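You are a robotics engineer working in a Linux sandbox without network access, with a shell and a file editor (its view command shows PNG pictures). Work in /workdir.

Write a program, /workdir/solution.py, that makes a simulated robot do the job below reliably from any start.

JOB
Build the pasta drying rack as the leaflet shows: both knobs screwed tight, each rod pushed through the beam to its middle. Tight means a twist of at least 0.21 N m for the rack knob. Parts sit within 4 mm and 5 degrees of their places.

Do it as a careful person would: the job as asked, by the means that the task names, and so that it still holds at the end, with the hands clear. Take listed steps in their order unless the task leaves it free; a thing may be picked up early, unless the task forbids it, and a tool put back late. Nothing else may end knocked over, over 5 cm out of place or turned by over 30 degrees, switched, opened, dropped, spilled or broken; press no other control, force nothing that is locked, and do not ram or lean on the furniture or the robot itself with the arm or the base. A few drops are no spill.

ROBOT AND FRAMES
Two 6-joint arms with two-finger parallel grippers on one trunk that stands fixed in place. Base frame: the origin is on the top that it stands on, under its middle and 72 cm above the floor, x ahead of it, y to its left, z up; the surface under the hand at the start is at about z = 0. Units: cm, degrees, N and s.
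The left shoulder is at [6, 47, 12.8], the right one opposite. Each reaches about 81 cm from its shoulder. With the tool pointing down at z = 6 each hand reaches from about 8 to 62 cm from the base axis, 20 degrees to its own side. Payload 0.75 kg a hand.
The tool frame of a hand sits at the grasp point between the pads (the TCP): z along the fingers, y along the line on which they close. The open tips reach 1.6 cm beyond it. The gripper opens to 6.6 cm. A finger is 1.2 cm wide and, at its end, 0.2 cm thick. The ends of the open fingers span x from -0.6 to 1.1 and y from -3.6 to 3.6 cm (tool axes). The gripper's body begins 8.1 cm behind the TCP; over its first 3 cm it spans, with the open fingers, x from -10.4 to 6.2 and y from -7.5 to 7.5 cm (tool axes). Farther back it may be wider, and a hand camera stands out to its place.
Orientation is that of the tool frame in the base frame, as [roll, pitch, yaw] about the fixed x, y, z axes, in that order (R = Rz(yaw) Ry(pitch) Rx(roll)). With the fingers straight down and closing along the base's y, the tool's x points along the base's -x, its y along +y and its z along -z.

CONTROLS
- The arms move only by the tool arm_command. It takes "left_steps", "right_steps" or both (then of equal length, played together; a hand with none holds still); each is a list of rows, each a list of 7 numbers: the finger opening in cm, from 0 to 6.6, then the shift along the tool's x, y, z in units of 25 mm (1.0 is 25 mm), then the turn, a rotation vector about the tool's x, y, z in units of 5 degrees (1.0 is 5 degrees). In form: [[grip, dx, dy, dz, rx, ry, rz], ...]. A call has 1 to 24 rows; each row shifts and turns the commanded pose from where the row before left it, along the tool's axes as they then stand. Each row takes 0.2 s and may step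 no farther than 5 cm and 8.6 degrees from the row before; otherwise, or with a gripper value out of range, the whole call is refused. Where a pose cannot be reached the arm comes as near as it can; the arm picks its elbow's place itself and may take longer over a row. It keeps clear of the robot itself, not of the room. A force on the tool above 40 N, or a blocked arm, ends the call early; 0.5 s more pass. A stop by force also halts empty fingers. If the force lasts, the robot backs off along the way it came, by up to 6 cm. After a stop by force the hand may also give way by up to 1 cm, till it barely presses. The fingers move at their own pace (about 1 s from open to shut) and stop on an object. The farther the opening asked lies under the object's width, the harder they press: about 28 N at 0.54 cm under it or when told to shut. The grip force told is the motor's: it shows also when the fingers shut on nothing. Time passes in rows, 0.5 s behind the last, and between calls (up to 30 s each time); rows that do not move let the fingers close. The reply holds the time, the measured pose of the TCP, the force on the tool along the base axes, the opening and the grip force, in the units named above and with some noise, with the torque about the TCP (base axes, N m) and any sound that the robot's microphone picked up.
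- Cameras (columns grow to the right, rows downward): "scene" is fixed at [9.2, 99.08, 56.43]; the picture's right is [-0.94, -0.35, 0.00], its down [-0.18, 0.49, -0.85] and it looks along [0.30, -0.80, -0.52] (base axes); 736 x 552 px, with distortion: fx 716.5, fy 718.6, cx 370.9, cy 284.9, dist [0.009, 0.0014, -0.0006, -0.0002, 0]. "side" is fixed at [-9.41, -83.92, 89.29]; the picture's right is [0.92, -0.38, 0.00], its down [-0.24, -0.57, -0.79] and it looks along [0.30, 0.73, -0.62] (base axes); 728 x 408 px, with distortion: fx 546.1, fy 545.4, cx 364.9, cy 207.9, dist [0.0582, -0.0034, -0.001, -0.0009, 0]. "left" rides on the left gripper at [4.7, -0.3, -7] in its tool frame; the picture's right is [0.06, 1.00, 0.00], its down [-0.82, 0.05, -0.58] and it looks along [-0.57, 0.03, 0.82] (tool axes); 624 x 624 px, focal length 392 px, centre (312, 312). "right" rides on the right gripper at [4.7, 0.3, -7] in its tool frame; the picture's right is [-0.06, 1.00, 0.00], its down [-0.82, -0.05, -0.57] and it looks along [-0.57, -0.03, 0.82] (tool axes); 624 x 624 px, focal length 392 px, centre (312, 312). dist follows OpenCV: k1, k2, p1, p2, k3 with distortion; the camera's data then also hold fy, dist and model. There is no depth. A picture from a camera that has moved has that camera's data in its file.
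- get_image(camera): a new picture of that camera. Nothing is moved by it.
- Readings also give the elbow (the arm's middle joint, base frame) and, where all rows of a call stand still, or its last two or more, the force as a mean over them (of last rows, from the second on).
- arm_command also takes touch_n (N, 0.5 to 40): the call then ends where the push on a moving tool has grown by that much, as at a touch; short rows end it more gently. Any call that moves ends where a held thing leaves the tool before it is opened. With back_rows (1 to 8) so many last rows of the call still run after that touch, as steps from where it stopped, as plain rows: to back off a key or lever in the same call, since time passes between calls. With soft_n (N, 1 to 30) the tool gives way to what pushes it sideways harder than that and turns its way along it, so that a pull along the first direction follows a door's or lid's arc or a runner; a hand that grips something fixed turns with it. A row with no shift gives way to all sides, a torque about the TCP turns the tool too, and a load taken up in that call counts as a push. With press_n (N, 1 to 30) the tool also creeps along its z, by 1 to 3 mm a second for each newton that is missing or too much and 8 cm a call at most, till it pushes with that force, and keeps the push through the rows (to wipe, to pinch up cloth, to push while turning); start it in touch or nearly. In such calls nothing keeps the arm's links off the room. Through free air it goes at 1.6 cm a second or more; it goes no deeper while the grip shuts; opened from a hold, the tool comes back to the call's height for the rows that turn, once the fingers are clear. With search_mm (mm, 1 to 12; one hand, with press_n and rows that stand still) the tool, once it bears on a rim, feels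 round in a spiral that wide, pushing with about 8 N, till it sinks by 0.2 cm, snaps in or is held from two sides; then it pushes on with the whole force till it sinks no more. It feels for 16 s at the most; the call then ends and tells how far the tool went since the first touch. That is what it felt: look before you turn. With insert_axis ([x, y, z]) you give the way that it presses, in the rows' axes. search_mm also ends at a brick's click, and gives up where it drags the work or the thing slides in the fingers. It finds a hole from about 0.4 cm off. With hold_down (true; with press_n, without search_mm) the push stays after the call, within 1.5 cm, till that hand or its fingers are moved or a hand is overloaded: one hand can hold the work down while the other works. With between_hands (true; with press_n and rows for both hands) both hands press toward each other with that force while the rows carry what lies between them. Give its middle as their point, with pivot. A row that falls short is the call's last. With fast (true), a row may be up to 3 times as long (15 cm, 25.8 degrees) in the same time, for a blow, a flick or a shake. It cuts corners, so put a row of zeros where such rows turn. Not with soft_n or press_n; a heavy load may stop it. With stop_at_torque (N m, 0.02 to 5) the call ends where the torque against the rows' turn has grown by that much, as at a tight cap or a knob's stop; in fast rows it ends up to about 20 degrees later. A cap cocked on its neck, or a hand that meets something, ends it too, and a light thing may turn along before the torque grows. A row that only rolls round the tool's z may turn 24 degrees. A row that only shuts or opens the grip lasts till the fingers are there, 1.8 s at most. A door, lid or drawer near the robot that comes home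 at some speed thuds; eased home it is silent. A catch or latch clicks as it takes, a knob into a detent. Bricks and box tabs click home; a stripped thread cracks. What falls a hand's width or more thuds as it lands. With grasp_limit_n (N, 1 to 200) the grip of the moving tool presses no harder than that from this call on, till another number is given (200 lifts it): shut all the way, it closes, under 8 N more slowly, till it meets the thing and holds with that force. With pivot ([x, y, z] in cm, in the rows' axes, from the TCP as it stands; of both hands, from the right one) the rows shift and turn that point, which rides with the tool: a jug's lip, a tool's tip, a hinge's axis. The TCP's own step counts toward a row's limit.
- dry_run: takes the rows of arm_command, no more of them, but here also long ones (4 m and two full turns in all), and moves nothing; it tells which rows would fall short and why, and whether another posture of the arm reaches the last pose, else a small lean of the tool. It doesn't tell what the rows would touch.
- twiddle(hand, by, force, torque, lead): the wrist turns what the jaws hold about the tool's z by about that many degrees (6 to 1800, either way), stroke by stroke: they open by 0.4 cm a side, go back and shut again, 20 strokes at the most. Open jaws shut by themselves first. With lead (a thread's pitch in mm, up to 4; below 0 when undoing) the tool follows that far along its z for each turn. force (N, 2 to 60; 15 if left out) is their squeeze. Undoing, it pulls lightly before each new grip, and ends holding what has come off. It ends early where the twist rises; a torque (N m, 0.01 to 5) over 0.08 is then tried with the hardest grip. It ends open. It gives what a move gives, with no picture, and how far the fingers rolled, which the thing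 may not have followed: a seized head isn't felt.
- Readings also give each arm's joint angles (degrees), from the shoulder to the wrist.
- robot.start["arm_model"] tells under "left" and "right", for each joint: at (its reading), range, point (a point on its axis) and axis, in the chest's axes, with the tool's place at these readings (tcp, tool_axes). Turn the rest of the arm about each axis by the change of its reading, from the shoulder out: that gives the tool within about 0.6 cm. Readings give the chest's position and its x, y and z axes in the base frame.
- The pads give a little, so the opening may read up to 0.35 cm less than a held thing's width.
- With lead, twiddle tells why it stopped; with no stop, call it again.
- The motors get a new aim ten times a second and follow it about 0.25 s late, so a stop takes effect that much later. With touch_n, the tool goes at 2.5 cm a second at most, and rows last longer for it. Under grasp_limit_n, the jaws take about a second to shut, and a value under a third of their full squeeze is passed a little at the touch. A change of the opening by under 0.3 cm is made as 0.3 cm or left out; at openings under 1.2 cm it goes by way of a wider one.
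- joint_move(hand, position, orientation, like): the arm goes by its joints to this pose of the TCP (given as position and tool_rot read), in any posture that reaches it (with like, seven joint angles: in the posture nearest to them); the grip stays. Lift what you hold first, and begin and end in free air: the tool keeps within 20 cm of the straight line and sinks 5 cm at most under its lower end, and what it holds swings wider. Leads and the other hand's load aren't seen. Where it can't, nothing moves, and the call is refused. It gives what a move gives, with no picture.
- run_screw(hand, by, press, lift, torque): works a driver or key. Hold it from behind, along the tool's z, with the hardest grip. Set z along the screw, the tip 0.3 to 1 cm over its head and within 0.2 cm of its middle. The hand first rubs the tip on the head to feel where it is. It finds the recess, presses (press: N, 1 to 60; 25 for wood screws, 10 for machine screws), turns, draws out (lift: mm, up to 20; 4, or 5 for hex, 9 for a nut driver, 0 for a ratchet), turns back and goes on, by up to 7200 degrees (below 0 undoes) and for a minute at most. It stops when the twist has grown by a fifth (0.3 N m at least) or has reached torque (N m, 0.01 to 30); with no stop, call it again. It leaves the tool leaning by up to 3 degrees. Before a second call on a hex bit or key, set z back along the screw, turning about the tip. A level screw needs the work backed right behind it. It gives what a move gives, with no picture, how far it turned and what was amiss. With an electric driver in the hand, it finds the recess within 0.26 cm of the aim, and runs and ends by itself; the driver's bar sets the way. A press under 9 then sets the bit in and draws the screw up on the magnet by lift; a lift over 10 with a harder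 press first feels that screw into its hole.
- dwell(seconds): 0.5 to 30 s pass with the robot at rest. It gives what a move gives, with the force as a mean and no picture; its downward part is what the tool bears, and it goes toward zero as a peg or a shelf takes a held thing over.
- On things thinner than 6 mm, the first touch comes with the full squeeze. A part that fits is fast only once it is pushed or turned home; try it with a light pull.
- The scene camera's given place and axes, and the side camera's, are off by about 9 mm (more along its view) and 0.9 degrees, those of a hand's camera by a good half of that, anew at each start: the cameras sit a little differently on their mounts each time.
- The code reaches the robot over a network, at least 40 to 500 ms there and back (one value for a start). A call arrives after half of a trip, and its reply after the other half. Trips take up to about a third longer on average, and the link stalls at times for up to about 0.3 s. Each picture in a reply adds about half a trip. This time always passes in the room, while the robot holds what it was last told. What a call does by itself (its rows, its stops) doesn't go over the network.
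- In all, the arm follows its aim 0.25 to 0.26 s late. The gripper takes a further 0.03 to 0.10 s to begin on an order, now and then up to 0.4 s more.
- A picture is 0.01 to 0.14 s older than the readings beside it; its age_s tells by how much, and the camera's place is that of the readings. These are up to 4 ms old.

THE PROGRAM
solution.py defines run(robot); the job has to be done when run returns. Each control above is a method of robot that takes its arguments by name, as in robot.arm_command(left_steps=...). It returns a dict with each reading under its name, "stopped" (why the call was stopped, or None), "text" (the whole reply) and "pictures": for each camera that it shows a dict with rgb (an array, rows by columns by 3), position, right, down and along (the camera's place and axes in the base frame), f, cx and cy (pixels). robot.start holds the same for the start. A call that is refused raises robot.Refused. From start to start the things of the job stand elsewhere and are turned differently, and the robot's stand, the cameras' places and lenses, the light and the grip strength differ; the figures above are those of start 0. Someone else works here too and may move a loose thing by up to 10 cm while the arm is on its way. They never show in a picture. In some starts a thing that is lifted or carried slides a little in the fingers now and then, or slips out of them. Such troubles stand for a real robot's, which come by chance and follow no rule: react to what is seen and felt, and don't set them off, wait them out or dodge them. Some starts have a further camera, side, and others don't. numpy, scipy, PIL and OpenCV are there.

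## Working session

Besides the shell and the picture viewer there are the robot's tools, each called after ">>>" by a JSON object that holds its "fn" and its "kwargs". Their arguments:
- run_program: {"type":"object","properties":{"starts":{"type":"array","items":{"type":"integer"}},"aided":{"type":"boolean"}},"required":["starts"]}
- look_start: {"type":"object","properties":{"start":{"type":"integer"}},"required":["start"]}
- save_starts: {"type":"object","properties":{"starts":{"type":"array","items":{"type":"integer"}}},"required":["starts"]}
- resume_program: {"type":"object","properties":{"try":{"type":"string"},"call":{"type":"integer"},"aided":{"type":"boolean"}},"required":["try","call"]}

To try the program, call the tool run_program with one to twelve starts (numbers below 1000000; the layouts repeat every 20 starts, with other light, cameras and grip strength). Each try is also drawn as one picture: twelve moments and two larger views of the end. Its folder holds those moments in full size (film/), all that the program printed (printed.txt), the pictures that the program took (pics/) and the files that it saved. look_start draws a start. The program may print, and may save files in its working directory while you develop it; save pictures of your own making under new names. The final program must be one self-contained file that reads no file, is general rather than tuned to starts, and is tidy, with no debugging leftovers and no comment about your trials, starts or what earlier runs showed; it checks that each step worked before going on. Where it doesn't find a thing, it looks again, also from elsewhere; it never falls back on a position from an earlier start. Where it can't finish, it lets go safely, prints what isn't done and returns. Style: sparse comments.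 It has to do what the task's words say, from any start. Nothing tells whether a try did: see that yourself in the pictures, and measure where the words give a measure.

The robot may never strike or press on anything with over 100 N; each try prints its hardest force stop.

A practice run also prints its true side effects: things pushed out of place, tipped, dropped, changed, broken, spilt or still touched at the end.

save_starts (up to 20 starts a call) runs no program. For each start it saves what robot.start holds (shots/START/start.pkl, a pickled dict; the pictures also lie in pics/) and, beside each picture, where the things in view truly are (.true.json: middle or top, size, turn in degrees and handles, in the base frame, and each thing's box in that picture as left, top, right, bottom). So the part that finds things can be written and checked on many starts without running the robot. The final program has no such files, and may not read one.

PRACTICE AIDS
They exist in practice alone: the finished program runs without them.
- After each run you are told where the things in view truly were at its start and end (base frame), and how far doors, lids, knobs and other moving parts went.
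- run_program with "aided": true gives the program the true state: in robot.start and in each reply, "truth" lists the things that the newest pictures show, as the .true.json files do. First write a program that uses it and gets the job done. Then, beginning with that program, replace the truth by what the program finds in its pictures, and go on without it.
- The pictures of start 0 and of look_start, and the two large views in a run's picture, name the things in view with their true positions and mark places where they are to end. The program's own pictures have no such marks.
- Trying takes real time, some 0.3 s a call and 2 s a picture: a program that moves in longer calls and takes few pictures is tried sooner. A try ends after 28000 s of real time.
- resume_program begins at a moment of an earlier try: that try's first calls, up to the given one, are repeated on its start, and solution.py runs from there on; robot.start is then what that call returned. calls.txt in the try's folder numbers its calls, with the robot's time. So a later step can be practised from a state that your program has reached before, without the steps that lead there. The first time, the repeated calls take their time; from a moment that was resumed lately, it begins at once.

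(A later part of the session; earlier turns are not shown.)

```bash
cd /workdir; sed -n 1,290p src/f_job.py
```

```text
# The job. Posts and beam are placed in the frame of the base, knobs and rods in that of the beam.

HEIGHTS = {"post": 1.3 - SOCKET_DEPTH + POST_LENGTH / 2, "beam": 1.3 - SOCKET_DEPTH + POST_LENGTH + 1.4, "knob": 2.6, "rod": 0}
ENDS = {"right": -SOCKET_Y, "left": SOCKET_Y}
SCREWING_REACH = 44.5
ROD_END, LIGHT_GRIP = 10.5, 3
# Spreads: how far the base may have been nudged, the beam swayed, the right camera's place mistaken, a rod moved in its hole.
NUDGE, SWAY = (0.5, 0.5, 0.1, 0.1, 0.1, 2), (0.15, 0.1, 0.08, 0.1, 1, 1)
MISTAKE, PLAY = (0.5, 0.5, 0.5, 1, 1, 1), (1, 0.05, 0.05, 0.1, 1.5, 1.5)
# For each kind: the camera's distance, its lines of sight, the part's spread, and offsets to search from.
INSPECTIONS = {
    "post": (32, [(0.8, -0.4, -1), (0.8, 0.3, -0.8)], (0.15, 0.15, 0.3, 0.7, 0.7, 2), [0 * Z]),
    "beam": (28, [(1, -0.4, -0.8), (1, 0.2, -1.2)], (0.3, 0.3, 0.4, 1, 1, 1), [0 * Z, Z]),
    "knob": (20, [(0.8, -0.7, -0.9), (1, 0.1, -1)], (0.05, 0.05, 0.5, 1, 1, 0.1), [0 * Z, 0.8 * Z]),
    "rod": (34, [(0, 1, -0.8)], PLAY, np.outer(np.arange(-12, 3.1, 1.5), X)),
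}


class Job(Cell):
    def __init__(self, robot):
        super().__init__(robot)
        self.rack, self.twists, self.outlook = {}, {}, None

    @property
    def beam(self):
        return self.rack.get(("beam", 0))

    def seat(self, kind, y):
        return self.base if kind in ("post", "beam") else self.beam, shift(0, y, HEIGHTS[kind])

    def install(self, part, y):
        part.holder, part.place = self.seat(part.kind, y)
        self.rack[part.kind, y] = part

    def take_stock(self):
        self.survey()
        if self.missing():
            raise Trouble("not all parts are to be seen")
        self.spots = {kind: [part.pose for part in self.loose(kind)] for kind in COUNTS}
        rods, beams = self.loose("rod"), self.loose("beam")
        ends = np.vstack([apply(rod.pose, [ROD_LENGTH / 2 * X, -ROD_LENGTH / 2 * X]) for rod in rods])
        back = max(beams[0].pose[0, 3] + 5, 47)
        studs = [apply(post.pose, (POST_LENGTH / 2 + STUD_LENGTH) * Z) for post in self.loose("post")]
        left = min([100] + [stud[1] - 3 for stud in studs if stud[0] > back + 2])
        self.room.set_bounds(back, left, np.mean(sorted(ends[:, 1])[:2]) - 4.5)
        middle = np.mean([rod.pose[:3, 3] for rod in rods], 0)
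        self.room.fixtures["rest"] = (pose(rods[0].pose[:3, :3], (*middle[:2], 0)), np.array([8.7, 13.5, 0.4]))

    def fetch(self, kind):
        """The left hand takes a loose part; a rod beyond its reach comes by way of the right hand."""
        arms = self.arms[:1 + (kind == "rod")]
        self.park(self.right)
        for _ in range(3):
            parts = sorted((part for part in self.loose(kind) if not part.ghost), key=lambda part: (not part.astray, -part.pose[1, 3]))
            options = [(arm, part, grasps) for part in parts for arm in arms]
            options += [(arm, part, makeshift_grasps) for part in parts for arm in arms if kind != "knob"]
            arm, part, choices = next((option for option in options if self.grasp_for(*option) is not None), [None] * 3)
            if part is None:
                break
            self.pick(arm, part, choices)
            if choices is grasps:
                if arm is self.right:
                    self.offer(part)
                    self.pick(self.left, part)
                return part
            self.in_hand(part, arm.look())
            self.put_down(part)
            self.park(arm)
        raise Trouble(f"there is no {kind} that can be taken")

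    def offer(self, rod):
        """The right hand holds a rod where the left can take it."""
        room, right = self.room, self.right
        joints, tool = right.joints, right.tool
        for k in range(400):
            middle = np.array([26, 0, 14]) + room.random.normal(size=3) * [4, 5, 3] * k / 100
            offered = pose(rot(room.random.normal() * k / 8 * Z) @ rot(room.random.uniform(55, 75) * X), middle) @ inv(rod.place)
            if room.fits(right, [offered, offered @ shift(-5 * Z)], 3):
                right.joints, right.tool = right.posture(offered), offered
                grasp = self.grasp_for(self.left, rod)
                roomy = grasp is not None and room.fits(self.left, [grasp], 2, skip=[rod])
                right.joints, right.tool = joints, tool
                if roomy:
                    return self.in_hand(rod, self.look_from(right, offered))
        raise Trouble("there is no room to hand a rod over")

    def sight_rack(self, views, with_beam=True):
        """Measures the base and then the beam, which sways with the posts."""
        base, beam = self.base, with_beam and self.beam
        base.pose = before = pose(rot(heading(base.pose[:3, 0]) * Z), (*base.pose[:2, 3], 1.3))
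        if beam:
            self.install(beam, 0)
        fit = self.fit(views, {base: NUDGE})
        note("  rack", fit.share(base), len(fit.matched[base]), untwist(inv(before) @ base.pose))
        if beam:
            fit = self.sight_beam(views)
        if fit.share(beam or base) < 0.55:
            base.pose = before
            raise Trouble("the rack is not where it was")

    def sight_beam(self, views):
        leaning = [pose(rot(lean * Y)) @ shift(HEIGHTS["beam"] * Z) for lean in (0, 1.5, -1.5, 3, 4.5)]
        sway = spread_about(self.base.pose, self.beam, SWAY)
        fit = self.best_fit(views, self.beam, sway, [self.beam.place] + leaning, 0.8)
        note("  beam", fit.share(self.beam), len(fit.matched[self.beam]), untwist(shift(-HEIGHTS["beam"] * Z) @ self.beam.place))
        return fit

    def inspect(self, kind, y):
        """How far the part at a seat of the rack is off its place; None if it is not there."""
        room, (holder, place) = self.room, self.seat(kind, y)
        distance, directions, spread, offsets = INSPECTIONS[kind]
        part = Part(kind, place)
        part.holder = holder
        if kind == "rod":
            self.post_observer(y)
            views = [self.right.look()]
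        else:
            self.left.jaws(6.6)
            views = [self.look_at(self.left, part.spine, distance, self.base.pose[:3, :3] @ way, 30) for way in directions]
        self.sight_rack(views, kind != "beam")
        known = self.rack.pop((kind, y), None)
        others = [other for other in room.parts if not other.ghost and other is not known]
        fit = self.best_fit(views, part, spread, [place @ shift(offset) for offset in offsets], others=others)
        note("  inspect", kind, y, len(fit.matched[part]), fit.share(part), fit.doubt(part)[:3].max(), untwist(inv(place) @ part.place))
        if fit.share(part) < (0.35 if kind == "knob" else 0.55):
            if known:
                known.hand_to(None)
            return None
        room.parts, self.rack[kind, y] = others + [part], part
        if fit.doubt(part)[:3].max() > 0.25:
            raise Trouble(f"cannot make out how the {kind} sits")
        return untwist(inv(place) @ part.place)

    def post_stands(self, y):
        off = self.inspect("post", y)
        return off is not None and abs(off[2]) < 0.4 and norm(off[3:5]) < 3

    def beam_sits(self, y):
        off = self.inspect("beam", y)
        return off is not None and abs(off[2]) < 0.25 and norm(off[3:]) < 2.5

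    def knob_is_tight(self, y):
        off = self.inspect("knob", y)
        return off is not None and off[2] < 0.25 and self.twists.get(y, 0) > 0.24

    def rod_is_centred(self, y):
        off = self.inspect("rod", y)
        return off is not None and abs(off[0]) < 0.25

    def set_post(self, y):
        arm, room, base = self.left, self.room, self.base
        if ("post", y) in self.rack:
            raise Trouble("the post sticks in its socket")
        post = self.fetch("post")

        def socket(turn):
            return base.pose @ pose(rot(turn * Z), (0, y, 1.3))

        def holding(turn, *foot):
            return socket(turn) @ shift(foot) @ shift(POST_LENGTH / 2 * Z) @ inv(post.place)

        looks = ((-6, -5, 4), (-6, 5, 4), (2.2, 0, 2.5))
        turns = [turn for turn in (-90, 0, 90, 180)
                 if room.fits(arm, [holding(turn, *foot) for foot in looks + ((0, 0, -1.4),)], 0.5, skip=[post])]
        if not turns:
            raise Trouble("there is no way to the socket")
        turn = turns[0]
        room.travel(arm, holding(turn, *looks[0]))
        for _ in range(4):
            views = []
            for foot in looks:
                arm.move(holding(turn, *foot), rest=2)
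                views.append(arm.look())
                self.in_hand(post, views[-1])
            self.sight_rack(views)
            hover = holding(turn, -0.05, 0, 0.5)
            arm.move(hover, 0.5)
            arm.settle(hover, apply(post.place, -POST_LENGTH / 2 * Z), 0.1, 3)
            for z in (0.2, -0.2, -0.5, -0.8, -1.2):
                blocked = arm.move(holding(turn, -0.05, 0, z), 0.1, free=False)
                foot = apply(inv(socket(turn)) @ post.pose, -POST_LENGTH / 2 * Z)
                if blocked or foot[2] > z + 0.8:
                    break
            note("  foot", foot)
            if foot[2] < -0.6 and not blocked:
                break
            arm.move(shift(2.5 * Z) @ arm.tool, 0.3, free=False)
        else:
            raise Trouble("the post does not go in")
        self.install(post, y)
        arm.jaws(3.0)
        arm.jaws(5.0)
        arm.withdraw()

    def stretch(self, base):
        return norm((apply(base, -SOCKET_Y * Y) - self.left.shoulder)[:2])

    def within_reach(self):
        return self.stretch(self.base.pose) < SCREWING_REACH + 1.2

    def draw_near(self):
        """Slides the base till the left hand can reach down on both studs."""
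        arm, room, base, post = self.left, self.room, self.base, self.rack["post", SOCKET_Y]

        def clear(way):
            balls = [moved(part.pose, part_balls(part)) for part in room.parts if part is not base and not part.holder]
            return min(box_distance(base.pose @ shift(s * way), base.half, np.vstack(balls)).min() for s in (0.3, 0.6, 1))

        def grip(turn, M):
            return M @ pose(rot(turn * Z) @ rot(-58 * Y) @ rot(180 * Z) @ DOWN, (0, SOCKET_Y, 6.2))

        if self.within_reach():
            return
        self.survey()
        ways = [next((way for way in np.outer(np.arange(1, 40, 0.5), rot(bend * Z) @ Y)
                      if self.stretch(base.pose @ shift(way)) < SCREWING_REACH), None) for bend in (0, 6, -6, 12, -12, 18, 26)]
        ways = sorted((way for way in ways if way is not None), key=lambda way: -min(clear(way), 1.0))
        for way, turn in itertools.product(ways, (-90, 0, 90)):
            tools = [grip(turn, base.pose @ shift(s * way)) for s in np.linspace(0, 1, 5)]
            if room.fits(arm, [tools[0] @ shift(-5 * Z)] + tools + [tools[-1] @ shift(-5 * Z)], 0.3, 5.0, [post]):
                break
        else:
            raise Trouble("the base cannot be drawn nearer")
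        note("  slide", way, clear(way), turn)
        self.sight_rack([self.look_from(arm, tools[0] @ shift(-5 * Z), 5.0)])
        arm.move(grip(turn, base.pose), 0.8, rest=1)
        arm.jaws(0)
        base.hand_to(arm)
        arm.move(grip(turn, base.pose @ shift(way + 0.7 * unit(way))), 0.4, free=False)
        self.let_go(base, None)
        self.sight_rack([self.look_at(arm, base.pose[:3, 3], 38, -Z)])

    def set_beam(self, y):
        arm, room, base = self.left, self.room, self.base
        if self.beam:
            raise Trouble("the beam sticks on the studs")
        if not all(map(self.post_stands, ENDS.values())):
            raise Trouble("a post does not stand right")
        self.draw_near()
        beam = self.fetch("beam")

        def seat():
            a, b = (apply(self.rack["post", end].pose, (POST_LENGTH / 2 + STUD_LENGTH) * Z) for end in ENDS.values())
            return pose(rot((heading(b - a) - 90) * Z), (*(a + b)[:2] / 2, base.pose[2, 3] + HEIGHTS["beam"]))

        def holding(lift):
            return seat() @ shift(lift * Z) @ inv(beam.place)

        def watch():
            views = [self.right.look(), arm.look()]
            before = beam.place
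            fit = self.fit(views, {beam: in_fingers(beam), base: FIXED, views[0]: MISTAKE}, reaches=WIDE)
            note("  watch", fit.share(beam), fit.share(self.rack["post", -SOCKET_Y]), untwist(inv(before) @ beam.place), fit.doubt(beam))
            return untwist(inv(seat()) @ beam.pose)

        room.travel(arm, holding(STUD_LENGTH + 2))
        self.right.jaws(6.6)
        room.travel(self.right, room.vantage(self.right, apply(seat(), -8 * Y), 26, seat()[:3, :3] @ (1, 0.4, -0.2), 35))
        self.call("dwell", seconds=0.5)
        for _ in range(4):
            watch()
            arm.move(holding(STUD_LENGTH + 0.7), 0.4, rest=2)
            watch()
            arm.settle(holding(STUD_LENGTH + 0.4), within=0.06)
            arm.move(holding(STUD_LENGTH - 1.3), 0.15, free=False)
            off = watch()
            note("  beam off", off)
            if off[2] < STUD_LENGTH - 0.7 and abs(off[3]) < 1.5:
                break
            arm.move(holding(STUD_LENGTH + 1.5), 0.3, free=False)
        else:
            raise Trouble("the beam does not go over the studs")
        arm.move(holding(0.2), 0.15, free=False)
        self.let_go(beam, base)
        self.install(beam, y)
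        for end in ENDS.values():
            self.install(self.rack["post", end], end)
        self.park(self.right)

    def over_stud(self, y, height, roll, held=Z):
        """The tool points down with its last joint at roll; the held point is above the knob's seat."""
        point = apply(self.beam.pose, (0, y, HEIGHTS["knob"] + height))
        q = self.left.posture(pose(DOWN, point + Z), -360)
        if q is None:
            raise Trouble("the stud is out of reach")
        R = self.left.tool_at([*q[:5], roll])[:3, :3]
        return pose(R, point - R @ held)
```

```bash
cd /workdir; sed -n 290,540p src/f_job.py
```

```text
    def start_knob(self, y):
        arm, knob = self.left, self.fetch("knob")
        views = [self.look_from(arm, self.over_stud(y, 3.5, roll)) for roll in (-50, -140)]
        self.in_hand(knob, views[-1])
        self.sight_rack(views)
        held = knob.place[:3, 3]
        arm.move(self.over_stud(y, 1.6, -140, held), 0.4)
        arm.settle(self.over_stud(y, 1.5, -140, held), held)
        arm.move(self.over_stud(y, 0.4, -140, held), 0.1, free=False)
        note("  knob at", apply(inv(self.beam.pose), knob.pose[:3, 3]))
        arm.trace([self.over_stud(y, 0.45, roll, held) for roll in range(-132, 141, 8)], free=False)
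        self.install(knob, y)

    def screw_knob(self, y):
        arm, idle, tests = self.left, [], 0

        def regrip(height, roll):
            arm.jaws(4.0)
            arm.roll(roll - arm.joints[5], 20)
            arm.move(self.over_stud(y, height, roll), 0.3, rest=1)
            arm.jaws(0)
            if abs(arm.width - WIDTHS["knob"]) > 0.3:
                raise Trouble("the knob is not on its stud")

        self.draw_near()
        if ("knob", y) in self.rack:
            height = self.rack["knob", y].place[2, 3] - HEIGHTS["knob"]
            self.sight_rack([self.look_from(arm, self.over_stud(y, 4.5, -140), 4.0)])
        else:
            height, self.twists[y] = 0.6, 0
            self.start_knob(y)
        for stroke in range(14):
            regrip(max(height - 0.08 * stroke, 0), -140)
            if not arm.roll(280, 12, stop_at_torque=0.08):
                idle.append(arm.torque)
                continue
            regrip(0, -100)
            twists = [0]
            # On in small steps, till the twist is ample or the pads begin to slip.
            while 0.32 > max(twists) < twists[-1] + 0.07 and len(twists) - np.argmax(twists) < 5 and not arm.roll(3, 3, rest=2):
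                twists.append(abs(arm.torque - np.median(idle or [0])))
            note("  stroke", stroke, np.array(idle), np.array(twists))
            self.twists[y], tests = max(self.twists.get(y, 0), *twists), tests + (max(twists) > 0.15)
            if max(twists) > 0.29 or tests == 3:
                break
        arm.jaws(4.5)
        arm.withdraw()

    def post_observer(self, y):
        """Puts the right camera beside the rack, where it sees the whole way of that rod."""
        points = apply(self.beam.pose, [(x, y, 0) for x in (-16, -8, 0, 6, 12)] + [(0, y, -22)])
        least, (direction,) = INSPECTIONS["rod"][:2]
        distance = max(least, norm(points[2] - self.right.shoulder) - 44)
        self.right.jaws(6.6)
        self.room.travel(self.right, self.room.vantage(self.right, points, distance, self.base.pose[:3, :3] @ direction, 30))
        self.call("dwell", seconds=0.5)

    def both_views(self, rod):
        """Measures the rack, and the rod if it is held, with both cameras. This ties the right camera to the left hand."""
        base, views = self.base, [self.right.look(), self.left.look()]
        base.pose = pose(rot(heading(base.pose[:3, 0]) * Z), (*base.pose[:2, 3], 1.3))
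        self.install(self.beam, 0)
        spreads = {base: NUDGE, self.beam: spread_about(base.pose, self.beam, np.add(SWAY, NUDGE)), views[0]: MISTAKE}
        if rod.holder is self.left:
            self.in_hand(rod, views[1])
            spreads[rod] = in_fingers(rod)
        fit = self.fit(views, spreads, reaches=WIDE)
        note("  both", fit.share(base), fit.share(self.beam), fit.share(rod), untwist(shift(-HEIGHTS["beam"] * Z) @ self.beam.place), untwist(inv(views[0].tool @ self.right.mount) @ views[0].pose))
        if fit.share(self.beam) < 0.4:
            raise Trouble("the rack is not where it was")
        self.outlook = views[0].tool = views[0].pose @ inv(self.right.mount)
        return views

    def side_view(self):
        """A picture from the right camera, with the beam measured in it."""
        view = self.right.look()
        view.tool = self.outlook
        self.sight_beam([view])
        return view

    def hole(self, y):
        return pose(self.base.pose[:3, :3], apply(self.beam.pose, y * Y))

    def rack_gives_way(self, y):
        return abs(apply(self.beam.place, y * Y)[0]) > 1.0

    def calmest(self, rod, way, leans, opening):
        """The hand's roll about the rod, and its extra lean, with which the arm goes along a way best."""
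        arm, costs = self.left, {}
        for tilt in itertools.product(range(-40, 51, 10), leans):
            tools = way(tilt)
            if self.room.fits(arm, [tools[0] @ shift(-4 * Z), *tools, tools[-1] @ shift(-4 * Z)], 0.3, opening, [rod]):
                costs[tilt] = np.abs(np.diff([arm.posture(tool) for tool in tools], axis=0)).max() + np.abs(tilt) @ (0.1, 0.3)
        note("  rolls", len(costs), costs and min(costs, key=costs.get))
        if not costs:
            raise Trouble("there is no room to work on the rod")
        return min(costs, key=costs.get)

    def start_rod(self, y):
        """Puts a rod into its hole, as far as it goes without pushing the rack back."""
        arm, rod = self.left, self.fetch("rod")

        def holding(tilt, *tip):
            return hole @ pose(rot(tilt[0] * X), -1.4 * X) @ shift(tip) @ shift(-ROD_LENGTH / 2 * X) @ inv(rod.place)

        hole = self.hole(y)
        tilt = self.calmest(rod, lambda tilt: [holding(tilt, x, 0, 0) for x in range(-4, 7)], [0], OPENINGS["rod"])
        self.room.travel(arm, holding(tilt, -4, 0, -1))
        self.post_observer(y)
        for _ in range(4):
            for tip in ((-2.5, 0, -1), (-0.8, 0, -0.6)):
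                arm.move(holding(tilt, *tip), 0.5, rest=2)
                self.both_views(rod)
                hole = self.hole(y)
            arm.move(holding(tilt, -0.5, 0, 0), 0.3)
            arm.settle(holding(tilt, -0.5, 0, 0), apply(rod.place, ROD_LENGTH / 2 * X), 0.06)
            for x in (0.9, 1.8, 3.0, 4.2, 5.4):
                arm.move(holding(tilt, x, 0, 0), 0.15, free=False)
                view = self.side_view()
                depth = apply(inv(self.beam.pose) @ rod.pose, ROD_LENGTH / 2 * X)[0] + 1.4
                note("  step", x, depth, apply(self.beam.place, y * Y)[0])
                if self.rack_gives_way(y):
                    break
            self.fit([view], {rod: in_fingers(rod)}, reaches=WIDE)
            off = -apply(inv(rod.pose) @ self.beam.pose, y * Y)
            note("  hole", off)
            if depth > 2.5 and norm(off[1:]) < 0.6:
                self.let_go(rod, self.beam)
                self.install(rod, y)
                rod.place = shift(off[0], y, 0)
                return
            arm.move(holding(tilt, -2.5, 0, 0), 0.15, free=False)
        raise Trouble("the rod does not go into its hole")

    def sight_rod(self, rod, y, views, offsets):
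        """Measures a rod in its hole, searching from these offsets; gives its offset from the middle."""
        rod.place = shift(offsets[0], y, 0)
        spread = spread_about(self.beam.pose @ shift(y * Y), rod, PLAY)
        fit = self.best_fit(views, rod, spread, [shift(offset, y, 0) for offset in offsets])
        note("  rod", fit.share(rod), len(fit.matched[rod]), fit.doubt(rod)[0], untwist(shift(-y * Y) @ rod.place))
        if fit.share(rod) < 0.5:
            raise Trouble("the rod is not in its hole")
        return rod.place[0, 3]

    def push_rod(self, y):
        """Slides a rod to its middle. It is held lightly by its end, so that it lines up with the hole."""
        if ("rod", y) not in self.rack:
            self.start_rod(y)
        arm, rod = self.left, self.rack["rod", y]
        hole, off = self.hole(y), rod.place[0, 3]

        def holding(tilt, off):
            return hole @ pose(rot(tilt[0] * X) @ rot((tilt[1] - 12) * Y) @ DOWN, (off - ROD_END) * X) @ shift(-0.7 * Z)

        tilt = self.calmest(rod, lambda tilt: [holding(tilt, x) for x in np.linspace(off, 0, 9)], (0, 8, 16, 24), OPENINGS["rod"])
        arm.jaws(OPENINGS["rod"])
        self.room.travel(arm, holding(tilt, off) @ shift(-4 * Z))
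        self.post_observer(y)
        aim = off = self.sight_rod(rod, y, self.both_views(rod), off + np.array([0, -0.8, 0.8]))
        hole = self.hole(y)
        grasp = shift(apply(rod.pose, -ROD_END * X) - apply(hole, (off - ROD_END) * X)) @ holding(tilt, off)
        arm.move(grasp, 0.6)
        arm.settle(grasp, within=0.1, tries=2)
        arm.jaws(0, LIGHT_GRIP)
        note("  light", arm.width, self.reading["left_grasp_force"])
        arm.move(holding(tilt, aim), 0.2, free=False)
        for _ in range(14):
            step = np.clip(-off, -1.2, 1.2)
            if abs(step) < 0.12 or self.rack_gives_way(y):
                break
            aim += step
            arm.move(holding(tilt, aim), 0.2, free=False, rest=1)
            off = self.sight_rod(rod, y, [self.side_view()], off + step * np.array([1, 0.5, 0]))
            note("  slide", aim, off, untwist(inv(holding(tilt, aim)) @ arm.tool)[:3])
        arm.jaws(OPENINGS["rod"])
        arm.withdraw()

    def review_rods(self):
        """Looks over all rods once more, and sets right any that has shifted."""
        self.park(self.right)
        self.left.jaws(6.6)
        views = [self.look_at(self.left, apply(self.beam.pose, [(-12, y, 0), (12, y, 0)]), 30, (0, -0.3, -1), 30) for y in (6, -6)]
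        self.sight_rack(views)
        self.align(views, {self.beam: FIXED, **dict.fromkeys(views, np.multiply(MISTAKE, 0.3))})
        doubtful = []
        for y in HOLE_YS:
            rod = self.rack.get(("rod", y))
            seen = rod and self.fit(views, {rod: PLAY}).share(rod) > 0.6
            note("  review", y, seen, rod and untwist(rod.place))
            if not (seen and abs(rod.place[0, 3]) < 0.25):
                doubtful.append(y)
        for y in doubtful:
            self.park(self.left)
            if not (self.rod_is_centred(y) or self.attempt("a shifted rod", self.push_rod, self.rod_is_centred, y)):
                raise Trouble("a rod is off its middle")

    def steps(self):
        """Each step's name, what does it, what checks it, and where on the rack."""
        yield "calibration", self.calibrate, None
        yield "finding the parts", self.take_stock, None
        for side, y in ENDS.items():
            yield f"the {side} post", self.set_post, self.post_stands, y
        yield "bringing the base within reach", self.draw_near, self.within_reach
        yield "the beam", self.set_beam, self.beam_sits, 0
        for side, y in ENDS.items():
            yield f"the {side} knob", self.screw_knob, self.knob_is_tight, y
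        for number, y in enumerate(HOLE_YS[::-1], 1):
            yield f"rod {number}", self.push_rod, self.rod_is_centred, y
        yield "the last look at the rods", self.review_rods, None

    def attempt(self, name, action, check, *where):
        """Does a step till its check passes. Before each new try, all loose parts are looked for anew."""
        for count in range(8):
            try:
                if count and check:
                    self.back_off()
                    self.survey()
                    if check(*where):
                        return True
                    if self.missing():
                        self.survey()
                action(*where)
                if not check or check(*where):
                    return True
                print(f"{name}: not right yet")
            except (Trouble, self.robot.Refused) as trouble:
                print(f"{name}: {trouble}")
        return False

    def stand_down(self):
        """Leaves both hands empty and clear of the work."""
        for _ in range(3):
            with contextlib.suppress(Trouble, self.robot.Refused):
                self.back_off()
                for arm in self.arms:
                    self.park(arm)
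                return


def run(robot):
    job = Job(robot)
    steps = list(job.steps())
    while steps and job.attempt(*steps[0]):
        steps.pop(0)
    job.stand_down()
    print("Not done: " + ", ".join(step[0] for step in steps) if steps else "The rack is built.")
```

```bash
cd /workdir; cat dev/lab.py dev/runner.py dev/t31.py dev/t32.py; cat dev/f.py; ls dev; ls /tmp/*.pkl
```

```text
import glob, pickle, os, sys
exec(compile(''.join(open(f).read() for f in sorted(glob.glob('/workdir/src/[a-y]_*.py'))),'/tmp/all.py','exec'))
open('/tmp/all.py','w').write(''.join(open(f).read() for f in sorted(glob.glob('/workdir/src/[a-y]_*.py'))))
np.set_printoptions(suppress=True,linewidth=160,precision=2)
def note(*a): print(*[round(float(x),2) if isinstance(x,(float,np.floating)) else x for x in a])
class Counted:
    def __init__(s,robot,n=0): s.r=robot; s.n=n; s.start=robot.start; s.Refused=robot.Refused; s.last=None
    def __getattr__(s,name):
        def f(**kw):
            out=getattr(s.r,name)(**kw); s.n+=1; s.last=out
            h='right' if 'right_steps' in kw or 'right' in (kw.get('hand'),kw.get('camera')) else 'left'; c=LOG['c']; a=getattr(c,h,None)
            if name=='get_image': return out
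            with open('trace.txt','a') as f: print(s.n,name[:3],h[0],len(kw.get(h+'_steps',())),out['t'],out[h+'_position'],out[h+'_joint angles'],'F',out[h+'_force'],'w',out[h+'_width'],out[h+'_grasp_force'],a and a.lag[:,0].round(1),file=f)
            if out.get('stopped') and 'torque' not in out['stopped']: print('STOPPED',name,s.n,out['stopped'][:80])
            for l in out['text'].split('\n'):
                if 'sound' in l or 'micro' in l: print('SOUND',s.n,l)
            return out
        return f
def checkpoint(job,name):
    job.call('dwell',seconds=0.5); r=job.robot; job.robot=None
    pickle.dump((job,r.n),open(name+'.pkl','wb')); job.robot=r; print('== checkpoint',name,'call',r.n,'t',job.reading['t'])
def restore(robot,path):
    job,n=pickle.load(open('/workdir/runs/'+path+'.pkl','rb')); job.robot=Counted(robot,n); job.reading=robot.start
    for a in job.arms: a.refresh(); a.adrift=True
    return job
CAM=np.array([4.7,0,-7])
def aimed(target,dist,yaw,pitch,roll=0,off=15):
    R=rot([0,0,yaw])@rot([0,pitch,0])@rot([roll,0,0])@DOWN
    return pose(R,np.array(target)-dist*R@rot(-off*Y)@Z-R@CAM)
def overlay(view,parts,name=None,mask=True):
    im=view.rgb[:,:,::-1].copy()
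    if mask: im[cv2.morphologyEx(view.free,cv2.MORPH_GRADIENT,np.ones((2,2)))>0]=(255,0,255)
    for p in parts:
        if p.outline is None: continue
        P,_,ok=contour(p.outline,apply(inv(p.pose),view.pose[:3,3])); W=apply(p.pose,P[ok])
        W=W[apply(inv(view.pose),W)[:,2]>1]
        for u in view.project(W): cv2.circle(im,tuple(int(a) for a in np.clip(u*16,-1e5,1e5)),10,(0,255,0),-1,cv2.LINE_AA,4)
    if name: cv2.imwrite(name,im)
    return im
def truth(r,name): return [t for t in r.get('truth',[]) if name in t['name']]
def tr(c,*names):
    for n in names:
        for t in truth(c.robot.last,n): print('   truth',t['name'],t['centre'],t['yaw'],t['tilt'],t['foot_top_z'])
def extra(c): return [l for l in c.reading['text'].split('\n') if not l.startswith(('left','right','t:','chest'))]
def rd(c,a,tag=''): print(tag,'tcp',a.tool[:3,3],'F',a.force,'tq',c.reading[a.name+'_wrist_torque'],'w',a.width,a.squeeze,extra(c))
def loadcal(c,f):
    cal,B=pickle.load(open(f,'rb'))
    for a,(b,m,o) in zip(c.arms,cal): a.bias,a.mount,a.offset,a.calibrated=b,m,o,True; a.refresh()
    return Part('base',B)
def from_truth(c,T,off):
    c.posts=[];c.knobs=[];c.rods=[]
    for t in T:
        p=np.array(t['centre'])+off; R=rot(Z*((t['yaw']+180)%180-90)); n=t['name']
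        if n=='rack post': c.posts.append(Part('post',pose(R@rot(Y*90),p)@shift(0,0,-1.95)))
        if n=='drilled beam': beam=Part('beam',pose(R,p))
        if n=='rack knob': c.knobs.append(Part('knob',pose(None,p)))
        if n=='drying rod': c.rods.append(Part('rod',pose(R,p)))
    c.room.parts=[c.base,beam]+c.posts+c.knobs+c.rods
    c.room.fixtures['leaflet']=(pose(rot(-45*Y),[beam.pose[0,3]+5,0,0])@shift(0,0,-30),np.array([60,100,30]))
def resync(c,a):
    T=a.tool_at(a.read_joints,0)
    c.call('joint_move',hand=a.name,position=T[:3,3].round(4).tolist(),orientation=Rotation.from_matrix(T[:3,:3]).as_euler('xyz',degrees=True).round(4).tolist()); a.command=T
def keep(view):
    return dict(arm=view.arm.name,joints=view.joints,pose=view.pose,png=cv2.imencode('.png',view.rgb)[1],width=view.width,tool=view.tool,hue=view.arm.wood_hue)
class Dummy: pass
def revive(d):
    a=Dummy(); a.name=d['arm']; a.read_joints=d['joints']; a.tool=d['tool']; a.width=d['width']; a.mount=inv(d['tool'])@d['pose']; a.calibrated=d.get('cal',True); a.wood_hue=d.get('hue',.52)
    v=View(a,dict(rgb=cv2.imdecode(d['png'],1),f=392.,cx=312.,cy=312.)); return v
def views_of(run): return [revive(d) for d in pickle.load(open(f'/workdir/runs/{run}/views.pkl','rb'))]
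def marked(view,parts,others=(),reach=3):
    im=view.rgb[:,:,::-1].copy()
    im[cv2.morphologyEx(view.free,cv2.MORPH_GRADIENT,np.ones((2,2)))>0]=(255,0,255)
    for p in parts:
        P,_,ok=contour(p.outline,apply(inv(p.pose),view.pose[:3,3])); W=apply(p.pose,P[ok]); W=W[apply(inv(view.pose),W)[:,2]>1]
        for u in view.project(W): cv2.circle(im,tuple(int(a) for a in np.clip(u*16,-1e5,1e5)),12,(255,0,0),-1,cv2.LINE_AA,4)
        rows,t,n=view.edges_of(p,list(dict.fromkeys([*parts,*others])),reach)[:3]
        if len(rows):
            e=misfit(view,p,rows,t,n)[0]
            for u,x in zip(t,e): cv2.circle(im,tuple(int(a) for a in u*16),16,(0,255,0) if abs(x)<1 else (0,0,255),-1,cv2.LINE_AA,4)
    return im
def final_views(run):
    c,_=pickle.load(open(f'/workdir/runs/{run}/cal.pkl','rb')); out=[]
    for d in pickle.load(open(f'/workdir/runs/{run}/views.pkl','rb')):
        a=c.left if d['arm']=='left' else c.right
        d.setdefault('hue',{'1':(.41,.42),'4':(.46,.48),'6':(.46,.48),'9':(.49,.46),'13':(.46,.4),'14':(.48,.48)}[run.split('start')[1]][d['arm']=='right']); d['tool']=a.tool_at(d['joints']+a.bias); d['pose']=d['tool']@a.mount; out.append(revive(d))
    return c,out
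LOG={'views':[],'fits':[],'c':None}
def note(*a): print('f%d'%len(LOG['fits']),*[round(float(x),2) if isinstance(x,(float,np.floating)) else x for x in a])
def hook(c):
    LOG['c']=c; look=Arm.look; fit=Cell.fit
    def logged(a):
        v=look(a); v.index=len(LOG['views']); d=keep(v); d['call']=c.robot.n; d['truth']=(c.robot.last or {}).get('truth'); d['mount']=a.mount; LOG['views'].append(d); return v
    def fitted(s,views,spreads,others=None,**k):
        f=fit(s,views,spreads,others,**k); ps=list(dict.fromkeys([p for p in spreads if isinstance(p,Part)]+(others or s.room.parts)))
        LOG['fits'].append([(v.index,[(p.kind,v.relative(p),p in spreads or p.holder in spreads) for p in ps]) for v in views]); return f
    Arm.look=logged; Cell.fit=fitted
def unhook():
    pickle.dump(LOG['views'],open('views.pkl','wb')); pickle.dump(LOG['fits'],open('fits.pkl','wb'))
def seen(c,*names):
    T=LOG['views'][-1]['truth'] or []
    out=[(t['name'].split()[-1],t['centre'],t['yaw'],t['tilt']) for t in T if t['centre'][2]>5 and t['centre'][1]>-15 and 'leaflet' not in t['name'] or 'rack base' in t['name']]
    if out: print('   truth',*['%s%s y%d t%d'%o for o in out])
def play(c,first=0,last=99):
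    import time,traceback
    t0=time.time(); hook(c); steps=list(c.steps())
    try:
        for k,step in list(enumerate(steps))[first:last]:
            print('##',step[0])
            if not c.attempt(*step): print('GAVE UP',step[0]); break
            checkpoint(c,f'c{k}')
        else: print('ALL DONE')
        if last==99: c.stand_down(); verdict(c)
    except Exception: print('CRASH',traceback.format_exc()[-1500:])
    finally: unhook(); print('real',round(time.time()-t0),'cpu',round(time.process_time()),'t',c.reading['t'],'\n'*3+' '*3000)
def resume(robot,last=99):
    "Picks the checkpoint whose reading is that of the start."
    for f in sorted(glob.glob('/workdir/runs/0[4-9]*/c*.pkl'))[::-1]:
        if os.path.basename(f)[1:-4].isdigit():
            try: job,n=pickle.load(open(f,'rb'))
            except Exception: continue
            if abs(job.reading['t']-robot.start['t'])<0.15 and norm(np.array(job.reading['left_position'])-robot.start['left_position'])<.3: break
    else: raise SystemExit('no checkpoint')
    print('from',f); c=restore(robot,f[len('/workdir/runs/'):-4]); c.outlook=None
    for a in c.arms:
        if not hasattr(a,'blocked'): a.blocked=False; a.lag=np.tile([0,.17],(6,1))
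    return c,int(os.path.basename(f)[1:-4])+1
def verdict(c):
    T={}
    for cam in ('scene','left','right'):
        for t in c.robot.get_image(camera=cam).get('truth',[]): T[(t['name'],tuple(t['centre']))]=t
    T=list(T.values()); g=lambda n:sorted([t['centre'] for t in T if t['name']==n],key=lambda p:-p[1])
    try:
        P=np.array(g('rack post')); K=np.array(g('rack knob')); B=np.array(g('drilled beam')[0]); u=unit(K[0]-K[1]); n=np.cross(u,Z)
        print('VERDICT post z',P[:,2],'beam z',B[2],'knob z',K[:,2],'rods',np.array([(np.array(r)-(B+K.sum(0))/3)@n for r in g('drying rod')]),'twists',np.array(list(c.twists.values())))
    except Exception as e: print('VERDICT ?',e)
import sys,time; sys.path.insert(0,'/workdir/dev')
from lab import *
def run(robot): play(Job(Counted(robot)))
import sys; sys.path.insert(0,'/workdir/dev')
from lab import *
from lay import things
import lab
out={}
for run in sorted(glob.glob('/workdir/runs/04[15]_start*')):
    s=int(run.split('start')[-1]); D=pickle.load(open(run+'/views.pkl','rb')); c,n=pickle.load(open(run+'/c0.pkl','rb'))
    k=[i for i,d in enumerate(D) if d['call']>n][:6]
    if os.path.exists(run+'/c1.pkl') and s not in(33,): parts=pickle.load(open(run+'/c1.pkl','rb'))[0].room.parts
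    else:
        T=things(s%20); b=[t for t in T if t['name']=='drying rack base'][0]
        from_truth(c,T,c.base.pose[:3,3]-b['centre']); parts=c.room.parts
        V=[revive(D[i]) for i in k]
        for p in parts[1:]:
            if p.kind=='post': p.pose=p.pose@shift(0,0,0)
            f=Fit(V,{p:on_table(p)},parts,reaches=(8,5,3,3)); print(s,p.kind,round(f.share(p),2),p.pose[:3,3])
    pickle.dump(([D[i] for i in range(k[-1]+1)],k,[(p.kind,p.pose) for p in parts]),open(f'/tmp/set_{s}.pkl','wb'))
import sys; sys.path.insert(0,'/workdir/dev')
from lab import *
rng=np.random.default_rng(0)
def load(s):
    D,k,P=pickle.load(open(f'/tmp/set_{s}.pkl','rb')); return D,k,[Part(*p) for p in P]
STARTS=sorted(int(f[9:-4]) for f in glob.glob('/tmp/set_*.pkl'))
def colours(v,pts,parts,own=None):
    ok=np.ones(len(pts),bool); eye=v.pose[:3,3]
    for p in parts:
        if p is not own:
            B=inv(p.pose); h=p.half; p.half=h+.35; ok&=~p.lines_up(apply(B,eye),apply(B,pts))[0]; p.half=h
    px=v.project(pts); ok&=(sample(v.free,px[None])[0]>.99)&(apply(inv(v.pose),pts)[:,2]>2)
    return sample(v.colour,px[None])[0][ok]
def samples(v,parts):
    o={}
    rods=sorted([p for p in parts if p.kind=='rod'],key=lambda p:p.pose[1,3]); base=parts[0]
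    o['rod']=np.vstack([colours(v,apply(p.pose,np.outer(np.linspace(-11,11,30),X))+np.outer(rng.uniform(-.3,.3,30),Y),[],p) for p in rods])
    o['base']=colours(v,apply(base.pose,rng.uniform(-1,1,(200,3))*[4.8,12,0]+1.3*Z),[],base)
    o['post']=np.vstack([colours(v,apply(p.pose,rng.uniform(-1,1,(100,3))*p.half*.7),parts,p) for p in parts if p.kind in('post','beam')])
    mid=np.mean([p.pose[:3,3] for p in rods],0); F=pose(rods[0].pose[:3,:3],(*mid[:2],0))
    o['rest']=colours(v,apply(F,np.c_[rng.choice([-7.5,7.5],200),rng.uniform(-12,12,200),np.full(200,1.2)]),parts)
    pts=np.c_[rng.uniform(10,48,600),rng.uniform(-30,52,600),np.zeros(600)]
    pts=pts[box_distance(F,np.array([10,15,3]),np.c_[pts,np.zeros(600)])>0]; pts=pts[(pts[:,1]>mid[1]-14)&(norm(pts[:,:2]-[6,47],axis=1)>14)]
    o['table']=colours(v,pts,parts)
    return o
if __name__=='__main__':
  for s in STARTS:
    D,k,parts=load(s)
    for arm in('left','right'):
        S=[samples(revive(D[i]),parts) for i in k if D[i]['arm']==arm]; o={n:np.vstack([x[n] for x in S]) for n in S[0]}
        t=np.median(o['table']/o['table'].mean(1,keepdims=True),0); line='%2d %s T%s b%3d'%(s,arm[0],t,np.median(o['table']))
        for n in('table','rod','post','base','rest'):
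            c=o[n]/t
            if len(c)<15: line+=' | %-4s'%n[:4]+' '*22; continue
            w=(c[:,0]-c[:,2])/(c[:,0]+c[:,2]+20); h=(c[:,0]-c[:,1])/np.maximum(c[:,0]-c[:,2],1)
            line+=' | %-4s r%3d w%5.2f %5.2f'%(n[:4],np.median(o[n][:,0]),*np.percentile(w,[3,97] if n=='table' else [10,50]))+('' if n=='table' else ' h%.2f'%np.percentile(h,10 if n=='rest' else 90))
        print(line)
# usage: f.py RUN NCOLS SCALE fit[:view] | vN ...
import sys; sys.path.insert(0,'/workdir/dev')
from lab import *
from plot import grid
run=sorted(glob.glob('/workdir/runs/'+sys.argv[1]+'*'),key=len)[0]; D=pickle.load(open(run+'/views.pkl','rb')); F=pickle.load(open(run+'/fits.pkl','rb')); ims=[]; sc=float(sys.argv[3])
for a in sys.argv[4:]:
    if a[0]=='v': items=[(int(a[1:]),[])]
    else:
        n,_,k=a.partition(':'); items=F[int(n)-1]; items=[items[int(k)]] if k else items
    for i,ps in items:
        v=revive(D[i]); parts=[Part(k,v.pose@M) for k,M,_ in ps]
        im=marked(v,[p for p,x in zip(parts,ps) if x[2]],parts)
        im=cv2.resize(im,None,fx=sc,fy=sc,interpolation=cv2.INTER_AREA); cv2.putText(im,'%s v%d c%d %s'%(a,i,D[i]['call'],D[i]['arm']),(4,14),0,.5,(255,255,0),1,cv2.LINE_AA); ims.append(im)
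grid(ims,int(sys.argv[2]))
__pycache__
ba.pkl
ba.py
e1.py
e2.py
e3.py
e4.py
e5.py
e6.py
ed.py
f.py
fit.pkl
kit.py
lab.py
lagfit.py
lay.py
m.py
mock.py
p.py
plot.py
r.sh
runner.py
t1.py
t10.py
t11.py
t12.py
t13.py
t14.py
t15.py
t16.py
t17.py
t18.py
t19.py
t2.py
t20.py
t21.py
t22.py
t23.py
t24.py
t25.py
t26.py
t3.py
t30.py
t31.py
t32.py
t4.py
t5.py
t6.py
t7.py
t8.py
t9.py
vis.py
/tmp/D0.pkl
/tmp/D3.pkl
/tmp/D5.pkl
/tmp/set_1.pkl
/tmp/set_10.pkl
/tmp/set_12.pkl
/tmp/set_13.pkl
/tmp/set_15.pkl
/tmp/set_17.pkl
/tmp/set_19.pkl
/tmp/set_20.pkl
/tmp/set_21.pkl
/tmp/set_22.pkl
/tmp/set_23.pkl
/tmp/set_24.pkl
/tmp/set_25.pkl
/tmp/set_26.pkl
/tmp/set_27.pkl
/tmp/set_28.pkl
/tmp/set_29.pkl
/tmp/set_32.pkl
/tmp/set_33.pkl
/tmp/set_4.pkl
/tmp/set_6.pkl
/tmp/set_9.pkl
```

```bash
cd /workdir/dev; time python t32.py | cut -c1-190
```

```text
 1 l T[0.95 1.02 1.03] b148 | tabl r141 w-0.01  0.05 | rod  r236 w 0.21  0.27 h0.50 | post r183 w 0.28  0.31 h0.51 | base r215 w 0.24  0.29 h0.50 | rest r156 w 0.20  0.27 h0.62
 1 r T[0.96 1.02 1.02] b137 | tabl r133 w-0.01  0.02 | rod  r224 w 0.19  0.24 h0.47 | post                       | base                       | rest r129 w 0.25  0.28 h0.63
 4 l T[1.02 1.02 0.96] b119 | tabl r122 w-0.03  0.13 | rod  r238 w 0.06  0.21 h0.50 | post r109 w 0.29  0.32 h0.53 | base r250 w 0.08  0.26 h0.50 | rest                      
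 4 r T[1.01 1.01 0.98] b178 | tabl r180 w-0.01  0.09 | rod  r254 w 0.01  0.09 h0.42 | post r187 w 0.28  0.29 h0.51 | base r232 w 0.19  0.29 h0.49 | rest r191 w 0.18  0.22 h0.63
 6 l T[0.93 1.   1.07] b144 | tabl r136 w-0.01  0.07 | rod  r210 w 0.11  0.28 h0.52 | post r151 w 0.31  0.33 h0.53 | base r203 w 0.24  0.30 h0.51 | rest r214 w 0.25  0.31 h0.61
 6 r T[0.98 1.   1.03] b165 | tabl r161 w-0.01  0.02 | rod  r254 w 0.05  0.11 h0.31 | post                       | base                       | rest r191 w 0.26  0.30 h0.61
 9 l T[1.03 1.   0.97] b122 | tabl r126 w-0.01  0.07 | rod  r241 w 0.18  0.23 h0.50 | post r228 w 0.26  0.29 h0.49 | base r239 w 0.23  0.28 h0.49 | rest                      
 9 r T[1.   1.01 0.99] b166 | tabl r166 w-0.02  0.05 | rod  r254 w 0.01  0.09 h0.42 | post r244 w 0.25  0.29 h0.48 | base r253 w 0.23  0.26 h0.48 | rest r189 w 0.25  0.26 h0.60
10 l T[0.96 1.03 1.01] b 95 | tabl r 91 w-0.01  0.03 | rod  r171 w 0.25  0.29 h0.52 | post r174 w 0.26  0.29 h0.50 | base r205 w 0.22  0.27 h0.51 | rest                      
10 r T[0.98 1.01 1.01] b153 | tabl r150 w-0.01  0.01 | rod  r253 w 0.18  0.24 h0.47 | post r243 w 0.26  0.28 h0.50 | base r254 w 0.20  0.26 h0.49 | rest r153 w 0.24  0.27 h0.63
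12 l T[1.   1.01 0.99] b124 | tabl r129 w-0.02  0.17 | rod  r231 w 0.15  0.23 h0.49 | post r149 w 0.29  0.32 h0.52 | base r237 w 0.17  0.27 h0.49 | rest r107 w 0.25  0.27 h0.64
12 r T[0.96 1.02 1.02] b154 | tabl r147 w-0.02  0.02 | rod  r252 w 0.11  0.18 h0.45 | post                       | base r244 w 0.17  0.26 h0.47 | rest r169 w 0.22  0.27 h0.62
13 l T[1.02 1.02 0.96] b110 | tabl r112 w-0.01  0.07 | rod  r238 w 0.17  0.25 h0.50 | post r196 w 0.27  0.30 h0.49 | base r220 w 0.27  0.30 h0.49 | rest                      
13 r T[0.96 1.02 1.01] b108 | tabl r104 w-0.02  0.02 | rod  r233 w 0.16  0.24 h0.49 | post r145 w 0.29  0.31 h0.50 | base r162 w 0.28  0.29 h0.49 | rest r138 w 0.27  0.29 h0.63
15 l T[0.98 1.   1.01] b118 | tabl r116 w-0.02  0.05 | rod  r219 w 0.06  0.22 h0.48 | post r154 w 0.29  0.32 h0.53 | base r215 w 0.15  0.26 h0.49 | rest r178 w 0.25  0.29 h0.61
15 r T[0.97 1.   1.02] b196 | tabl r191 w-0.02  0.02 | rod  r252 w 0.04  0.07 h0.58 | post r219 w 0.27  0.30 h0.52 | base r254 w 0.15  0.20 h0.44 | rest r191 w 0.24  0.27 h0.61
17 l T[0.98 0.99 1.03] b 99 | tabl r 97 w-0.02  0.05 | rod  r189 w 0.24  0.29 h0.51 | post r167 w 0.28  0.31 h0.52 | base r207 w 0.25  0.29 h0.49 | rest                      
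17 r T[0.99 0.99 1.02] b169 | tabl r168 w-0.01  0.03 | rod  r254 w 0.14  0.22 h0.47 | post                       | base r243 w 0.24  0.29 h0.50 | rest r149 w 0.26  0.28 h0.63
19 l T[1.04 1.   0.96] b142 | tabl r149 w-0.01  0.04 | rod  r224 w 0.19  0.31 h0.53 | post r243 w 0.24  0.29 h0.49 | base r254 w 0.05  0.16 h0.35 | rest                      
19 r T[1.01 1.01 0.98] b198 | tabl r200 w-0.01  0.04 | rod  r254 w 0.04  0.11 h0.32 | post r254 w 0.20  0.23 h0.41 | base r254 w 0.05  0.12 h0.20 | rest r183 w 0.24  0.26 h0.62
20 l T[1.07 1.   0.94] b102 | tabl r109 w-0.04  0.06 | rod  r242 w-0.02  0.15 h0.45 | post r167 w 0.29  0.31 h0.50 | base r197 w 0.27  0.30 h0.49 | rest r208 w 0.25  0.26 h0.61
20 r T[1. 1. 1.] b165 | tabl r165 w-0.01  0.04 | rod  r245 w 0.05  0.14 h0.44 | post                       | base                       | rest r176 w 0.21  0.26 h0.63
21 l T[1.01 1.01 0.98] b150 | tabl r152 w-0.01  0.10 | rod  r224 w 0.19  0.25 h0.51 | post r163 w 0.29  0.32 h0.50 | base r216 w 0.20  0.30 h0.49 | rest r142 w 0.23  0.29 h0.64
21 r T[1.03 1.01 0.97] b177 | tabl r183 w-0.01  0.03 | rod  r253 w 0.12  0.20 h0.46 | post                       | base                       | rest r164 w 0.26  0.29 h0.62
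22 l T[0.98 1.   1.02] b127 | tabl r124 w-0.01  0.03 | rod  r226 w 0.19  0.27 h0.50 | post r208 w 0.26  0.29 h0.50 | base r246 w 0.13  0.24 h0.48 | rest                      
22 r T[0.99 1.   1.01] b161 | tabl r161 w-0.01  0.03 | rod  r239 w 0.09  0.15 h0.41 | post r232 w 0.21  0.24 h0.49 | base r241 w 0.14  0.22 h0.46 | rest r163 w 0.24  0.27 h0.62
23 l T[0.95 1.02 1.03] b106 | tabl r100 w-0.03  0.07 | rod  r235 w 0.20  0.27 h0.51 | post r179 w 0.28  0.30 h0.50 | base r198 w 0.26  0.29 h0.51 | rest                      
23 r T[0.96 1.01 1.03] b156 | tabl r148 w-0.02  0.05 | rod  r254 w 0.10  0.15 h0.40 | post r191 w 0.29  0.31 h0.50 | base r229 w 0.26  0.29 h0.50 | rest r177 w 0.25  0.27 h0.62
24 l T[0.99 1.02 0.99] b107 | tabl r106 w-0.01  0.05 | rod  r219 w 0.23  0.29 h0.51 | post r181 w 0.28  0.30 h0.49 | base r204 w 0.28  0.30 h0.49 | rest                      
24 r T[1.02 1.02 0.97] b139 | tabl r141 w-0.01  0.04 | rod  r233 w 0.14  0.22 h0.48 | post r176 w 0.30  0.32 h0.49 | base r198 w 0.29  0.31 h0.49 | rest r144 w 0.25  0.27 h0.63
25 l T[1.04 1.   0.96] b111 | tabl r116 w-0.01  0.03 | rod  r201 w 0.23  0.29 h0.50 | post r183 w 0.28  0.30 h0.51 | base r221 w 0.25  0.29 h0.49 | rest r129 w 0.25  0.26 h0.64
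25 r T[1.   1.   0.99] b133 | tabl r134 w-0.01  0.04 | rod  r238 w 0.19  0.24 h0.47 | post r224 w 0.27  0.28 h0.49 | base r230 w 0.24  0.27 h0.48 | rest r140 w 0.24  0.27 h0.63
26 l T[1.02 1.01 0.96] b148 | tabl r151 w-0.02  0.05 | rod  r241 w 0.14  0.26 h0.49 | post r217 w 0.27  0.31 h0.50 | base r252 w 0.19  0.28 h0.49 | rest r133 w 0.25  0.28 h0.62
26 r T[1.02 1.01 0.97] b181 | tabl r184 w-0.01  0.01 | rod  r254 w 0.07  0.12 h0.25 | post                       | base                       | rest r178 w 0.27  0.28 h0.61
27 l T[1.01 1.01 0.97] b121 | tabl r121 w-0.06  0.07 | rod  r238 w 0.04  0.15 h0.46 | post r187 w 0.29  0.31 h0.49 | base r218 w 0.21  0.28 h0.49 | rest r163 w 0.24  0.26 h0.63
27 r T[0.97 1.01 1.03] b177 | tabl r171 w-0.01  0.06 | rod  r254 w 0.04  0.08 h0.53 | post r205 w 0.31  0.33 h0.51 | base r233 w 0.25  0.28 h0.50 | rest r207 w 0.23  0.26 h0.61
28 l T[0.98 1.   1.02] b138 | tabl r136 w-0.01  0.05 | rod  r212 w 0.20  0.26 h0.50 | post r178 w 0.26  0.30 h0.52 | base r218 w 0.21  0.28 h0.49 | rest r157 w 0.20  0.26 h0.61
28 r T[0.96 1.01 1.03] b161 | tabl r155 w-0.01  0.02 | rod  r243 w 0.12  0.17 h0.42 | post                       | base                       | rest r160 w 0.23  0.28 h0.62
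29 l T[1.   1.01 0.99] b143 | tabl r143 w-0.01  0.04 | rod  r214 w 0.18  0.27 h0.53 | post r216 w 0.20  0.28 h0.49 | base r253 w 0.07  0.20 h0.47 | rest                      
29 r T[0.98 1.02 0.99] b171 | tabl r169 w-0.01  0.04 | rod  r219 w-0.00  0.04 h0.30 | post r222 w 0.13  0.20 h0.46 | base r223 w 0.07  0.16 h0.37 | rest r168 w 0.26  0.28 h0.60
32 l T[1.02 1.01 0.97] b133 | tabl r137 w-0.01  0.09 | rod  r212 w 0.21  0.27 h0.50 | post r212 w 0.23  0.29 h0.49 | base r245 w 0.17  0.26 h0.48 | rest r134 w 0.23  0.24 h0.62
32 r T[0.94 1.02 1.04] b168 | tabl r156 w-0.01  0.01 | rod  r245 w 0.16  0.21 h0.45 | post                       | base                       | rest r175 w 0.24  0.27 h0.62
33 l T[1.01 1.01 0.98] b123 | tabl r124 w-0.02  0.05 | rod  r251 w 0.08  0.15 h0.44 | post r179 w 0.27  0.30 h0.51 | base r251 w 0.08  0.21 h0.47 | rest                      
33 r T[0.98 1.02 1.01] b203 | tabl r199 w-0.01  0.02 | rod  r254 w 0.02  0.04 h1.06 | post                       | base r254 w 0.07  0.17 h0.40 | rest r219 w 0.24  0.28 h0.58
real	0m3.422s
user	0m2.939s
sys	0m0.632s
```

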